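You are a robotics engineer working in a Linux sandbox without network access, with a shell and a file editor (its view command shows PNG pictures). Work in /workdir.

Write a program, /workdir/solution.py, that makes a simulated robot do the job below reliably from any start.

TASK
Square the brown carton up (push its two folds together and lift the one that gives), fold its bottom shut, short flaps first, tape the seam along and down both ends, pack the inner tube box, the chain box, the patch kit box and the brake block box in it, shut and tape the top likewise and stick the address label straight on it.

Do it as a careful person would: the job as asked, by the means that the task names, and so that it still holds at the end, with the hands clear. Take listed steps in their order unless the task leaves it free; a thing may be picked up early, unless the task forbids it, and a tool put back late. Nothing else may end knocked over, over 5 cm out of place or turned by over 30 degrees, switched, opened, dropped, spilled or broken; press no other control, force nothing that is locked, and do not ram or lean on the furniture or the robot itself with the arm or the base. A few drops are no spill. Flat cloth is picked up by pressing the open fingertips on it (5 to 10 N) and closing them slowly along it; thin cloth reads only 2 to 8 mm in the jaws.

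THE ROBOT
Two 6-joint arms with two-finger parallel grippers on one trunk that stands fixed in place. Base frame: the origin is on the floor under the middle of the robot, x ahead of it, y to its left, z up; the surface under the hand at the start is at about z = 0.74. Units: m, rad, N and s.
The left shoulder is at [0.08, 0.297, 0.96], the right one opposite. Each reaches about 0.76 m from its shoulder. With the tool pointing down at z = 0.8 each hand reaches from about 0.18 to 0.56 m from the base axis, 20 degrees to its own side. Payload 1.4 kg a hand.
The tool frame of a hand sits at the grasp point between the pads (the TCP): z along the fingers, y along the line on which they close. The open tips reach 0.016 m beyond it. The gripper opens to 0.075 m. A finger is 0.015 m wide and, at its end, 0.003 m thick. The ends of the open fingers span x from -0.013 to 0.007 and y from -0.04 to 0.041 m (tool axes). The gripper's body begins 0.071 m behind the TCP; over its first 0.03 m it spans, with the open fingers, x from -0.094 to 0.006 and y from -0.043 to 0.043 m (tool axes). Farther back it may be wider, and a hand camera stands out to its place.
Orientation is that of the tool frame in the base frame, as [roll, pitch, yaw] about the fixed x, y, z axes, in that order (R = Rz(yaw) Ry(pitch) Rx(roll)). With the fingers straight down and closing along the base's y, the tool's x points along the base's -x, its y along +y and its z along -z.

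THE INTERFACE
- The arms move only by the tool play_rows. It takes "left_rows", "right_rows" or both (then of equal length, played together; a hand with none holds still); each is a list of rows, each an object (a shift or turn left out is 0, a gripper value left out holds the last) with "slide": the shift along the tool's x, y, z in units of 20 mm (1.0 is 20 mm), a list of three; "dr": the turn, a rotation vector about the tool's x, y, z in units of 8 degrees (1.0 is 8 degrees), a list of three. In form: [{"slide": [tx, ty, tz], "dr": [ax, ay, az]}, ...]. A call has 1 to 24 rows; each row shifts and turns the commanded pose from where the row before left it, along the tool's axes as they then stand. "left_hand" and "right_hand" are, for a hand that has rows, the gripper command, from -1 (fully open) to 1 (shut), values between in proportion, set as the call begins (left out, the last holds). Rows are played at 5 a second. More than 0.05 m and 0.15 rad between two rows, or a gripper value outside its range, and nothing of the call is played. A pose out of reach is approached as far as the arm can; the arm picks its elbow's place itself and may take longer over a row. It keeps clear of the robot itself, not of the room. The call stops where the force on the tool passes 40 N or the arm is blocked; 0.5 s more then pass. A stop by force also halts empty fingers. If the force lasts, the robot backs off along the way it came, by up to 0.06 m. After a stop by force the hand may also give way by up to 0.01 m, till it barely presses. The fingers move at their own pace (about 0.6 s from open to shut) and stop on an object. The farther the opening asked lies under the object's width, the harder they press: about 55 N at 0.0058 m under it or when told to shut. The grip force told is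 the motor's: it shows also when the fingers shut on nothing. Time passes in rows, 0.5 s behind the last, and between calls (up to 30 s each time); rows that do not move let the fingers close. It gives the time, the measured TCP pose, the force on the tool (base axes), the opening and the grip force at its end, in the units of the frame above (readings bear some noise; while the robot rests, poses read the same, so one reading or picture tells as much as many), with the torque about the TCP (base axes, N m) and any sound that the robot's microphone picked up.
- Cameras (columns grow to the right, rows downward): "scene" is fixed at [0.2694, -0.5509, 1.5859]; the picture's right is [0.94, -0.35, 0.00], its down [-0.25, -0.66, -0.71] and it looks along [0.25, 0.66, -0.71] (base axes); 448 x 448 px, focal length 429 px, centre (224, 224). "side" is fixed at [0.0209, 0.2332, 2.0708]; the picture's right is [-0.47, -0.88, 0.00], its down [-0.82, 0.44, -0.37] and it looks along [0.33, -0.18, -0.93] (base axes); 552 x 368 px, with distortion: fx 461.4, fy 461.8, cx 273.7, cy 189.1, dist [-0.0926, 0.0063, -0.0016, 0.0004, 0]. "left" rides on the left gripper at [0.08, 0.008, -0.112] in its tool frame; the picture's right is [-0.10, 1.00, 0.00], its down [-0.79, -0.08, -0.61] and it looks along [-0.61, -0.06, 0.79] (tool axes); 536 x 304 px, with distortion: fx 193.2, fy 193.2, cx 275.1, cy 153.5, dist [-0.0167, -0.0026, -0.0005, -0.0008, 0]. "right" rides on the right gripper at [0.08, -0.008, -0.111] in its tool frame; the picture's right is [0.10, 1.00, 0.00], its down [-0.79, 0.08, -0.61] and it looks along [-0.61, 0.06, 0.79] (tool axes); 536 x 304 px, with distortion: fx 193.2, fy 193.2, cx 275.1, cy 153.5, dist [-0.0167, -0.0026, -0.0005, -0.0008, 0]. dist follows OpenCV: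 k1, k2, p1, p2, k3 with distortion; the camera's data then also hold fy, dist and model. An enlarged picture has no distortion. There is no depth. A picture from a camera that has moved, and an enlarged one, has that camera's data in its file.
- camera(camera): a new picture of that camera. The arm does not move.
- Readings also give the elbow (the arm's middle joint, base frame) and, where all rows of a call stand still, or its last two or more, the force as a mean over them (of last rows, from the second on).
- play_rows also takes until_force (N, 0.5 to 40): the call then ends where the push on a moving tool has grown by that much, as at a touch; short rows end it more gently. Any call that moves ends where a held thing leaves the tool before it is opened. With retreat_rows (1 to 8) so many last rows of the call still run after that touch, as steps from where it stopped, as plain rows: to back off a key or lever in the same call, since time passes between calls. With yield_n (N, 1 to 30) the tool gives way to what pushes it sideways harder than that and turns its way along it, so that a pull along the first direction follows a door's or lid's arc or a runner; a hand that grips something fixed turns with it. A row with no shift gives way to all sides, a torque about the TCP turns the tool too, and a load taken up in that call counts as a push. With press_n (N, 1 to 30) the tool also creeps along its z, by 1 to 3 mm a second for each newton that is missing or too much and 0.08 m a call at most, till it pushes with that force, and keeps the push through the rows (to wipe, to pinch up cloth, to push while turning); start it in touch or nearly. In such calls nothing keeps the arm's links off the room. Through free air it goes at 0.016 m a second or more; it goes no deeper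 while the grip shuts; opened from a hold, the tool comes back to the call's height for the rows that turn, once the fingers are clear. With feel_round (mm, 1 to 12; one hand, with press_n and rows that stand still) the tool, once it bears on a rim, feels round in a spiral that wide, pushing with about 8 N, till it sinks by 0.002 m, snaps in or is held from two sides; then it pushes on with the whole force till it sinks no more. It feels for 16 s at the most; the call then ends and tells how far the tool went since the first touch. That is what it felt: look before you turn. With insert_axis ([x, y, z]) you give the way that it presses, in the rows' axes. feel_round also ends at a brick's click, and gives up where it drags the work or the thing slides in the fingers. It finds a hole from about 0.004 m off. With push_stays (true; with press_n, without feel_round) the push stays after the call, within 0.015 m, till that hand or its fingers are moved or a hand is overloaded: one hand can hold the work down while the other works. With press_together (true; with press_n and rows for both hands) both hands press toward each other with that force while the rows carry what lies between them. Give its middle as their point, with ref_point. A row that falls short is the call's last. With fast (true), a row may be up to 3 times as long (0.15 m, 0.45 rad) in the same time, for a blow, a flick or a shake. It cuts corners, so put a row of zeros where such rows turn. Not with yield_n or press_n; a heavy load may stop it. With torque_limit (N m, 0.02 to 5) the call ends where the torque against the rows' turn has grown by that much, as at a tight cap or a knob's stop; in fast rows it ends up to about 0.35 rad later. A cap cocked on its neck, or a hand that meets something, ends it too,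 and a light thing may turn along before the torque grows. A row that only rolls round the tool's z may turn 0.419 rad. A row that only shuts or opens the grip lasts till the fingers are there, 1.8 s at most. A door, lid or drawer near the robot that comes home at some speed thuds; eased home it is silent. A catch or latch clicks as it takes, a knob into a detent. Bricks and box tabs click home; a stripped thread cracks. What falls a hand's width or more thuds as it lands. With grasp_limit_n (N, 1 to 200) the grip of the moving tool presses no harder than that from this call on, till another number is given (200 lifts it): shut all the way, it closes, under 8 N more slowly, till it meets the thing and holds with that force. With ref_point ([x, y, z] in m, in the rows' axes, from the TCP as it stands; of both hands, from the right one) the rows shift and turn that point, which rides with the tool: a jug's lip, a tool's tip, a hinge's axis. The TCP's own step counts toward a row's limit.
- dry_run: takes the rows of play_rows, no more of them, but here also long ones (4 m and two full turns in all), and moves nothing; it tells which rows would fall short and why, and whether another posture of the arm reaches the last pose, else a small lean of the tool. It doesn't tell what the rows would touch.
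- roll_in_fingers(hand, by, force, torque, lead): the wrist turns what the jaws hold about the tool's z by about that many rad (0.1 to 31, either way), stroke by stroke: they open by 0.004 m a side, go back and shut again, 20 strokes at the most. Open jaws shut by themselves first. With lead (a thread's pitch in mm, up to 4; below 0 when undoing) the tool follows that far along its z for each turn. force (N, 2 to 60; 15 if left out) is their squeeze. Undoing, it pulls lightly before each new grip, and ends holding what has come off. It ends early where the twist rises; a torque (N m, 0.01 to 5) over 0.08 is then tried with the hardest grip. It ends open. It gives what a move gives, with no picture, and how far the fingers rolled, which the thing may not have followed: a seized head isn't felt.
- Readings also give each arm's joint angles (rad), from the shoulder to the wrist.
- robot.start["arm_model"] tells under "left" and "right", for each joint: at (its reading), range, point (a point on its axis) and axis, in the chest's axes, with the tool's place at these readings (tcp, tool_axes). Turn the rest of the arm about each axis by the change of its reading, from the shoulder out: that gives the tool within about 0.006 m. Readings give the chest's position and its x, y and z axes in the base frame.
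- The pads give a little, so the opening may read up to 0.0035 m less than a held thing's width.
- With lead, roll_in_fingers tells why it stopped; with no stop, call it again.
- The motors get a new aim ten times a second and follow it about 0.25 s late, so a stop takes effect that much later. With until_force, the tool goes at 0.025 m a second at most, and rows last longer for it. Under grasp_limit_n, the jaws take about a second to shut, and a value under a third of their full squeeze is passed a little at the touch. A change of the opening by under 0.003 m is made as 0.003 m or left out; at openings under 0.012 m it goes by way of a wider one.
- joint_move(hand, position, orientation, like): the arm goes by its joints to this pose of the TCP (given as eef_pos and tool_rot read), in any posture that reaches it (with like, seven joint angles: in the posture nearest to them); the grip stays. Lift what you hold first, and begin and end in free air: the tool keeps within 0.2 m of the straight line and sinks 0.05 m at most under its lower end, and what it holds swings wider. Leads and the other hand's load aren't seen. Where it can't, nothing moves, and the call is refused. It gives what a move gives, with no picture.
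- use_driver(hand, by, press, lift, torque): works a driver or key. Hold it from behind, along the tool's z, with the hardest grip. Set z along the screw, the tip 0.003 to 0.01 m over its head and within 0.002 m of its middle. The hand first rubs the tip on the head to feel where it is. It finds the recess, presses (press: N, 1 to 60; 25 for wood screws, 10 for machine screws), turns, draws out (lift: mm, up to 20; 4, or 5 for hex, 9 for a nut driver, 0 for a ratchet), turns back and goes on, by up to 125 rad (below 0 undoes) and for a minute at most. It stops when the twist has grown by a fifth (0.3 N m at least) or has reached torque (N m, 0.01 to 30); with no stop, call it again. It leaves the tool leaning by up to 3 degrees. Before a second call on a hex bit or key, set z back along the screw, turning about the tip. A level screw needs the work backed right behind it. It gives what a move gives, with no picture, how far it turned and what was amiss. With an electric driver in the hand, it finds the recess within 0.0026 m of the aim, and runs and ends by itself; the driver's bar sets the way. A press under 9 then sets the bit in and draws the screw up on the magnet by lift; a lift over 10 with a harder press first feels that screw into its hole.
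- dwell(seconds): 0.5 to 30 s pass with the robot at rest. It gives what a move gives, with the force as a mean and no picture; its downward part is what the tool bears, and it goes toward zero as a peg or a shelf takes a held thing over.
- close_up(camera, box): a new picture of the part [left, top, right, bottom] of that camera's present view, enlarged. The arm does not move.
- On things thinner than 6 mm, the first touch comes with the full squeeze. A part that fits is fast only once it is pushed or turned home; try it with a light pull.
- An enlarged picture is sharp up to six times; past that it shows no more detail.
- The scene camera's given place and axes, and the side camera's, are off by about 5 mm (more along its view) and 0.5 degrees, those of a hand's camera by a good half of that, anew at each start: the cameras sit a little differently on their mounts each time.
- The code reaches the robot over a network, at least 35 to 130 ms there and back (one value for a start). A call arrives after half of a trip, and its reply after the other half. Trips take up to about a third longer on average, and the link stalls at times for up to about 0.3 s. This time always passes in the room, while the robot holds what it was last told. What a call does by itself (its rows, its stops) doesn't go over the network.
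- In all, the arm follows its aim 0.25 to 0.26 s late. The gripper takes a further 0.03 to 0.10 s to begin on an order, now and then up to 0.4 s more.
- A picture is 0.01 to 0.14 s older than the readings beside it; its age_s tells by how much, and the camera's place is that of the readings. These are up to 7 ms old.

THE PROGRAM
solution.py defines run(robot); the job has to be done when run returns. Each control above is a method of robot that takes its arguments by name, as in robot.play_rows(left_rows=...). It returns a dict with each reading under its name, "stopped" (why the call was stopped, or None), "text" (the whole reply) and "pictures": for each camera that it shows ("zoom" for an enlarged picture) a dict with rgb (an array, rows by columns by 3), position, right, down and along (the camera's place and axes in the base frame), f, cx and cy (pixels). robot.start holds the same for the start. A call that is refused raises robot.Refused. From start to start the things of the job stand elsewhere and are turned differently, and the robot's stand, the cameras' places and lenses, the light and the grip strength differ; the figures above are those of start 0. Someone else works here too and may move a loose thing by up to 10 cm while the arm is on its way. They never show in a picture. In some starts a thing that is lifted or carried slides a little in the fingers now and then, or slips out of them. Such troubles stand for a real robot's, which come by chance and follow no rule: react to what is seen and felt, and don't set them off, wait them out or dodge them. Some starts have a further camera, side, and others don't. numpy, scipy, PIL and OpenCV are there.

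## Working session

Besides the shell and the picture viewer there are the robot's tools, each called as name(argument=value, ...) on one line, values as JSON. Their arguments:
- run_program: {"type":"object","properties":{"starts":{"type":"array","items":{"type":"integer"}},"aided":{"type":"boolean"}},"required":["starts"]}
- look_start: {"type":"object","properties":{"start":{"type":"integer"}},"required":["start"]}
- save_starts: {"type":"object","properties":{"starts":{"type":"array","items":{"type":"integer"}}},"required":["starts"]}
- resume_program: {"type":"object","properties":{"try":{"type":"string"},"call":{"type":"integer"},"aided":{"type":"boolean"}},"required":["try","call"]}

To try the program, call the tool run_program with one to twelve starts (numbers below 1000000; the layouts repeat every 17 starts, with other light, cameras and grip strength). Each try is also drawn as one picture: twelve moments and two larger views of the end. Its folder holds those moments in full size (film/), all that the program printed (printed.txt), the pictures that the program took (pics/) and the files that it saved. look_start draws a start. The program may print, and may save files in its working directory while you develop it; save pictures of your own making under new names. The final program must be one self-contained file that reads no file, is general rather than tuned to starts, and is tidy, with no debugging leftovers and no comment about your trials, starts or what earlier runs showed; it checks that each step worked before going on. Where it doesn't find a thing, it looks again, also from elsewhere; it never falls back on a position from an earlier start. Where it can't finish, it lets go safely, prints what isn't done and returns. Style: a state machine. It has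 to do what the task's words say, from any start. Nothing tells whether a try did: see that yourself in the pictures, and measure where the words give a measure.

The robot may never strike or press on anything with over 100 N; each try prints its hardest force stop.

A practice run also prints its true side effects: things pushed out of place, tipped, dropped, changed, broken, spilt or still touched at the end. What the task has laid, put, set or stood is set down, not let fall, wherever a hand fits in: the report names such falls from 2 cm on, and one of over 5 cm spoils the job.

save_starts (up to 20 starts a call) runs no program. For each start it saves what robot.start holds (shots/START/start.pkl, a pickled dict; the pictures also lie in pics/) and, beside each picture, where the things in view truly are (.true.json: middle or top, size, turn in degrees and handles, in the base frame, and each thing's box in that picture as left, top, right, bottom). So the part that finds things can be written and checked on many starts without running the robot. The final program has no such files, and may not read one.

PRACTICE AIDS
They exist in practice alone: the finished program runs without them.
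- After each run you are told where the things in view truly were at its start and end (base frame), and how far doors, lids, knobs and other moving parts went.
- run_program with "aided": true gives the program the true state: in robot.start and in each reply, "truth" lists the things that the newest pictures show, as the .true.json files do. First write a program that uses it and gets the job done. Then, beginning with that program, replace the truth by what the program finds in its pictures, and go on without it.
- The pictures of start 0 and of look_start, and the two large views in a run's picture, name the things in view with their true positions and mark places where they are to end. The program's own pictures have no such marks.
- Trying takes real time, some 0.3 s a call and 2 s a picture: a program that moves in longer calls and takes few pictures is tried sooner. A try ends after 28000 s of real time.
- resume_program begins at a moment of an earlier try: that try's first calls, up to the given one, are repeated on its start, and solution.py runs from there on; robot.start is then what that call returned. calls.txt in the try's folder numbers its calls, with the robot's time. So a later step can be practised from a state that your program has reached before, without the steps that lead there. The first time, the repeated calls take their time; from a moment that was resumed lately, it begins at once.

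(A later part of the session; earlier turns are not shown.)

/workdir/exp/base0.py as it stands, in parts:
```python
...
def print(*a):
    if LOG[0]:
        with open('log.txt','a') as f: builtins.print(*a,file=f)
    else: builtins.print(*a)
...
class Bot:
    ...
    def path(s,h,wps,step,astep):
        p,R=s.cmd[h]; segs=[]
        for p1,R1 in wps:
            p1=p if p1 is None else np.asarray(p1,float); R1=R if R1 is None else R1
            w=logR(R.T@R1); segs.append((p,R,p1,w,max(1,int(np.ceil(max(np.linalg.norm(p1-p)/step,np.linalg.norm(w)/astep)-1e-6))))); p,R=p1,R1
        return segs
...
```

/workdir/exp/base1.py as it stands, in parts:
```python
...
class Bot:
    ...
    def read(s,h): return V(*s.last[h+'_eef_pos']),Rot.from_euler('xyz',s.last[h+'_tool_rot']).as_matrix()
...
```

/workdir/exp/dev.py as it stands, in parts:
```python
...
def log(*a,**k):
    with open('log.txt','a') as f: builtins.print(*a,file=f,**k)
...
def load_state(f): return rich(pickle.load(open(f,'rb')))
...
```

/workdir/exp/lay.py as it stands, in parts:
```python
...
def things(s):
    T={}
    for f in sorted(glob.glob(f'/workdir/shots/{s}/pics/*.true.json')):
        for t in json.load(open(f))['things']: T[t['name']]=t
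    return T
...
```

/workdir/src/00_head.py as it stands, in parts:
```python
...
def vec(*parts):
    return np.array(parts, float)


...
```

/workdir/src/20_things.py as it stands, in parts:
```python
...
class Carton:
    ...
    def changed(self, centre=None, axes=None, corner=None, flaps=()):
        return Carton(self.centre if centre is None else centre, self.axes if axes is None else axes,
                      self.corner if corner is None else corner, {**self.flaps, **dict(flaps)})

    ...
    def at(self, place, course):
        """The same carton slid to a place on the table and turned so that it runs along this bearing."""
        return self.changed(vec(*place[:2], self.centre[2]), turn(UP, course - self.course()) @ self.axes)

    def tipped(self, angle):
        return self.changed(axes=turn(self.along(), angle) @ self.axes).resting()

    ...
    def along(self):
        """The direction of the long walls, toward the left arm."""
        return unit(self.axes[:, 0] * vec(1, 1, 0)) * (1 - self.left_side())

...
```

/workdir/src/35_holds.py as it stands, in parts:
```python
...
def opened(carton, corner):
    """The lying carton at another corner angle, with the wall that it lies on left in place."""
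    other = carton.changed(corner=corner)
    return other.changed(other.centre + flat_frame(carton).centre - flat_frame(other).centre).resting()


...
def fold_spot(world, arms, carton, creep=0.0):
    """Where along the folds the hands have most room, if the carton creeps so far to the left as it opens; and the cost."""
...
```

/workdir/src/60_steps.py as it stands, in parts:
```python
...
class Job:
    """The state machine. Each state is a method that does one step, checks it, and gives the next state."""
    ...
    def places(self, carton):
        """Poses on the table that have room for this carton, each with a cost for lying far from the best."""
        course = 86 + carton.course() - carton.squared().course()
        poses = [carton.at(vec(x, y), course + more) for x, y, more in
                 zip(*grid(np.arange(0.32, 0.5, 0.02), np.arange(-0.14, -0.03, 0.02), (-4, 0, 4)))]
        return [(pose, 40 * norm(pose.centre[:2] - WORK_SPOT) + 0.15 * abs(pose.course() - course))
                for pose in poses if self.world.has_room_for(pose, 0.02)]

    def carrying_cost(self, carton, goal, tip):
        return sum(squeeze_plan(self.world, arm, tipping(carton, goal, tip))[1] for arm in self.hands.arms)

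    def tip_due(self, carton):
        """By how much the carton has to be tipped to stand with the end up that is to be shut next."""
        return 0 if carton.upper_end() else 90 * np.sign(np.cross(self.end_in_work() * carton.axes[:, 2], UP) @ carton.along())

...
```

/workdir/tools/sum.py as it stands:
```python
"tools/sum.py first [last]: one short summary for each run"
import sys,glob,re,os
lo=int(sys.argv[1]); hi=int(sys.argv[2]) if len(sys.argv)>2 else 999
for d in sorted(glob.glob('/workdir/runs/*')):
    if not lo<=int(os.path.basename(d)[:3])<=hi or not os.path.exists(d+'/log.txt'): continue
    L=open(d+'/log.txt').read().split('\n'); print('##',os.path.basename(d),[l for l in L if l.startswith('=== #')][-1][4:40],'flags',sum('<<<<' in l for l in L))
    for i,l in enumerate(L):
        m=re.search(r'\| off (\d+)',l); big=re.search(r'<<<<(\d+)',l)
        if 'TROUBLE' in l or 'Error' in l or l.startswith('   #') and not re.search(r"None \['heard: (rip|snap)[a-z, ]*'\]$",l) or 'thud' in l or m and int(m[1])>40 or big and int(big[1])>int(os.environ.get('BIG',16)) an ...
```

```bash
cd /workdir; python3 tools/sum.py 104 | cut -c1-200
```

```text
## 104_start104 #1 finish t=4 cpu=22  flags 0
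   TROUBLE the left arm has no free way #1 ['survey:1833', 'survey:1662', 'look_round:1702', 'travel:1262', 'find_route:641']
   TROUBLE the left arm has no free way #1 ['survey:1833', 'survey:1662', 'look_round:1702', 'travel:1262', 'find_route:641']
   TROUBLE the left arm has no free way #1 ['survey:1833', 'survey:1662', 'look_round:1702', 'travel:1262', 'find_route:641']
   TROUBLE the left arm has no free way #1 ['survey:1833', 'survey:1662', 'look_round:1702', 'travel:1262', 'find_route:641']
   TROUBLE the left arm has no free way #1 ['survey:1833', 'survey:1662', 'look_round:1702', 'travel:1262', 'find_route:641']
   TROUBLE the left arm has no free way #1 ['survey:1833', 'survey:1662', 'look_round:1702', 'travel:1262', 'find_route:641']
   TROUBLE the left arm has no free way #1 ['survey:1833', 'survey:1662', 'look_round:1702', 'travel:1262', 'find_route:641']
   TROUBLE the left arm has no free way #1 ['survey:1833', 'survey:1662', 'look_round:1702', 'travel:1262', 'find_route:641']
   TROUBLE the left arm has no free way #1 ['survey:1833', 'survey:1662', 'look_round:1702', 'travel:1262', 'find_route:641']
## 104_start105 #1218 finish t=2257 cpu=169  flags 27
   TROUBLE no posture serves to fold a flap #154 ['fold_short_flaps:2211', 'approach:1896', 'plan:2209', 'best_of:595']
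   #173 take_stock gun [ 0.339 -0.572  0.769] 22 | off 96 lslr 0.00/0.00 1s
   TROUBLE no posture serves to fold a flap #184 ['fold_short_flaps:2211', 'approach:1896', 'plan:2209', 'best_of:595']
   #201 take_stock gun [ 0.347 -0.599  0.769] 18 | off 93 lslr 0.00/0.00 0s
   #212 take_stock inner tube box [0.456 0.287 0.761] -176 | off 314 lslr 2.60/0.28 0s +2 +2 +0 yaw+0.0
   #600 pack chain box [ 0.403 -0.044  0.762] 86 | off 4 sr 0.74/0.10 0s +1 +0 -19 yaw+0.3 <<<<19
   #676 stopped in row 10 (left hand): the arm was blocked (forearm on something outside); the commanded pose is now the measured one ['the left forearm leant on something, up to
   #677 None ['the left forearm leant on something, up to 12 N']
   TROUBLE a move was cut short: stopped in row 10 (left hand): the arm was blocked (forearm on something outside); the commanded pose is now the measured one #678 ['pack:2394', 
   #714 take_stock brake block box [0.501 0.155 0.755] 108 | off 318 lslr 0.52/0.11 0s +2 +2 +0 yaw-0.5
   #958 stopped in row 2 (left hand): the force on the tool passed its limit at 40 N (the readings are from after the stop); the commanded pose is now the measured one []
   TROUBLE a move was cut short: stopped in row 2 (left hand): the force on the tool passed its limit at 40 N (the readings are from after the stop); the commanded pose is now th
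   #989 take_label label [0.582 0.135 0.815] 3 | off 43 slr 1.65/0.01 0s -1 -5 +2 yaw+2.8 <<<<10
   #1002 take_label label [0.437 0.128 0.815] -46 | off 204 slr 0.13/0.59 0s -64 +9 +40 yaw-44.5 <<<<142
   TROUBLE the label is not to be seen #1002 ['take_label:2431', 'approach:1900', 'find:1726']
   #1030 take_label label [ 0.37  -0.004  0.815] 53 | off 307 slr 0.61/1.50 0s +12 -1 -29 yaw+89.5 <<<<166
   TROUBLE the label is not to be seen #1030 ['take_label:2431', 'approach:1900', 'find:1726']
   TROUBLE the label is not to be seen #1058 ['take_label:2431', 'approach:1900', 'find:1726']
   #1087 take_label label [ 0.37  -0.004  0.815] 54 | off 308 slr 0.61/1.57 0s +12 -1 -29 yaw+89.9 <<<<166
   TROUBLE the label is not to be seen #1087 ['take_label:2431', 'approach:1900', 'find:1726']
   TROUBLE the label is not to be seen #1115 ['take_label:2431', 'approach:1900', 'find:1726']
   #1143 take_label label [ 0.37  -0.004  0.815] 54 | off 308 slr 0.61/1.54 0s +12 -1 -29 yaw+89.8 <<<<166
   TROUBLE the label is not to be seen #1143 ['take_label:2431', 'approach:1900', 'find:1726']
   #1172 take_label label [ 0.37  -0.004  0.815] 54 | off 308 slr 0.61/1.54 0s +12 -1 -29 yaw+89.9 <<<<166
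   TROUBLE the label is not to be seen #1172 ['take_label:2431', 'approach:1900', 'find:1726']
   #1199 take_label label [ 0.37  -0.004  0.815] 54 | off 308 slr 0.61/1.58 0s +12 -1 -29 yaw+89.9 <<<<166
   TROUBLE the label is not to be seen #1199 ['take_label:2431', 'approach:1900', 'find:1726']
## 104_start106 #1209 fold_long_flaps t=2308 cpu=191 flags 42
   #372 check_tape carton 0.371 -0.086 0.871 u89 z-1.00 th89 T0=-4 T3=4 | off 2 lslr 15.85/0.45 2s -4 -2 -1 yaw-0.2 th-0 B1-19 T2+3 <<<<19
   TROUBLE the tape does not hold the flaps #372 ['check_tape:2338']
   #389 take_stock carton 0.371 -0.086 0.871 u89 z-1.00 th89 T0=-3 T3=4 | off 1 lslr 15.45/0.60 2s -4 -2 -1 yaw-0.3 th-0 B1-24 B2+10 <<<<24
   #389 take_stock inner tube box [0.287 0.131 0.761] -160 | off 312 lslr 2.13/0.08 0s -2 +0 +0 yaw-1.9
   TROUBLE the jaws missed a flap #398 ['fold_long_flaps:2238', 'pinch:2231']
   #418 take_stock carton 0.379 -0.083 0.871 u87 z-1.00 th89 T0=-4 T3=3 | off 14 lslr 15.72/0.41 2s -3 -3 -1 yaw-0.1 th-0 B1-20 T2+3 B2+17 <<<<20
   #418 take_stock inner tube box [0.287 0.131 0.761] 22 | off 311 lslr 1.85/0.12 0s -2 -0 +0 yaw+0.2
   #425 pinch carton 0.379 -0.083 0.871 u87 z-1.00 th89 T0=-4 | off 3 slr 4.72/0.04 0s -5 -2 -1 yaw+0.3 th-0 B0+5 T1-3 B1-19 B2+20 T3+4 <<<<19
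   TROUBLE the jaws missed a flap #427 ['fold_long_flaps:2238', 'pinch:2231']
   #447 take_stock carton 0.405 -0.085 0.871 u91 z-1.00 th89 T0=-4 T3=4 | off 34 lslr 15.55/0.33 2s -3 -2 -1 yaw-0.2 th-0 B0+6 B1-19 T2+3 B2+22 <<<<19
   #454 pinch carton 0.405 -0.085 0.871 u91 z-1.00 th89 T0=-4 | off 3 slr 4.64/0.06 0s -5 -0 -1 yaw+0.1 th+1 B0+8 T1-4 B1-19 B2+24 T3+4 <<<<19
   TROUBLE the jaws missed a flap #456 ['fold_long_flaps:2238', 'pinch:2231']
   #476 take_stock patch kit box [0.406 0.273 0.752] 0 | off 314 lslr 3.68/0.11 1s -4 +4 +0 yaw+1.1
   TROUBLE the tape does not hold the flaps #533 ['check_tape:2338']
   #558 pinch carton 0.406 -0.082 0.871 u85 z-1.00 th89 T0=-4 | off 2 slr 5.01/0.09 0s -5 -0 -1 yaw+0.6 th-0 B0+23 T1-3 B1-17 B2+40 T3+5 <<<<17
   TROUBLE the jaws missed a flap #560 ['fold_long_flaps:2238', 'pinch:2231']
   TROUBLE the jaws missed a flap #590 ['fold_long_flaps:2238', 'pinch:2231']
   #667 take_box inner tube box [0.351 0.164 0.761] 24 | off 73 sl 0.98/0.04 0s -3 +0 +0 yaw+1.0
   #710 fetch_box chain box [0.596 0.296 0.755] 164 | off 117 slr 2.12/0.22 0s -4 +6 +0 yaw-0.3
   #768 pack chain box [ 0.399 -0.024  0.762] -93 | off 2 sr 0.72/0.06 0s +0 +0 -18 yaw+1.4 <<<<20
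   TROUBLE no posture serves to pack the patch kit box #789 ['pack:2409', 'plan:2404', 'best_of:595']
   TROUBLE the roller did not get down the end wall #1034 ['tape_far_end:2322']
   #1037 None ['right hand out of reach, approached as far as the arm can: row 3 (row 3: the arm would meet the other arm; short by 0.007 m and 0.0 rad)']
   #1051 stopped in row 1 (right hand): the force on the tool passed its limit at 40 N (the readings are from after the stop); the commanded pose is now the measured one []
   TROUBLE a move was cut short: stopped in row 1 (right hand): the force on the tool passed its limit at 40 N (the readings are from after the stop); the commanded pose is now t
   #1088 take_stock carton 0.393 -0.088 0.792 u83 z1.00 th88 | off 6 lslr 14.87/0.32 2s -1 -2 +0 yaw+0.4 th+1 T1-5 T3-19 <<<<19
   #1096 pinch carton 0.393 -0.088 0.792 u83 z1.00 th88 | off 2 sr 3.77/0.16 0s -2 -2 +0 yaw+1.0 th+1 T0-4 T1-6 T2-4 T3-17 <<<<17
   TROUBLE the jaws missed a flap #1098 ['fold_long_flaps:2238', 'pinch:2231']
   #1117 take_stock carton 0.406 -0.089 0.792 u88 z1.00 th88 T0=86 | off 21 lslr 14.05/0.25 0s -1 -2 +0 yaw+0.2 th+0 T1-7 T2-7 T3-18 <<<<18
   TROUBLE the jaws missed a flap #1128 ['fold_long_flaps:2238', 'pinch:2231']
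   #1155 pinch carton 0.426 -0.086 0.792 u95 z1.00 th88 | off 2 slr 3.82/0.17 0s -1 -2 +0 yaw+0.4 th+0 T0-9 T1-9 T2-10 T3-18 <<<<18
   TROUBLE the jaws missed a flap #1157 ['fold_long_flaps:2238', 'pinch:2231']
   TROUBLE no posture serves to bend a flap #1190 ['fold_long_flaps:2238', 'pinch:2228', 'approach:1896', '<lambda>:2228', 'best_of:595']
   #1209 take_stock carton 0.402 -0.081 0.792 u83 z1.00 th88 T0=86 | off 2 lslr 14.29/0.26 1s -1 -2 +0 yaw+0.3 th+0 T1-6 T2-8 T3-18 <<<<18
   TROUBLE the jaws missed a flap #1217 ['fold_long_flaps:2238', 'pinch:2231']
## 104_start107 #504 finish t=1071 cpu=195  flags 13
   TROUBLE no posture serves to work on the carton #141 ['stand_up:2170', 'best_of:595']
   TROUBLE no posture serves to work on the carton #162 ['stand_up:2170', 'best_of:595']
   TROUBLE no posture serves to work on the carton #181 ['stand_up:2170', 'best_of:595']
   TROUBLE no posture serves to work on the carton #226 ['stand_up:2170', 'best_of:595']
   TROUBLE no posture serves to work on the carton #273 ['stand_up:2170', 'best_of:595']
   TROUBLE no posture serves to work on the carton #321 ['stand_up:2170', 'best_of:595']
   TROUBLE no posture serves to work on the carton #366 ['stand_up:2170', 'best_of:595']
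   TROUBLE no posture serves to work on the carton #410 ['stand_up:2170', 'best_of:595']
   TROUBLE no posture serves to work on the carton #456 ['stand_up:2170', 'best_of:595']
```

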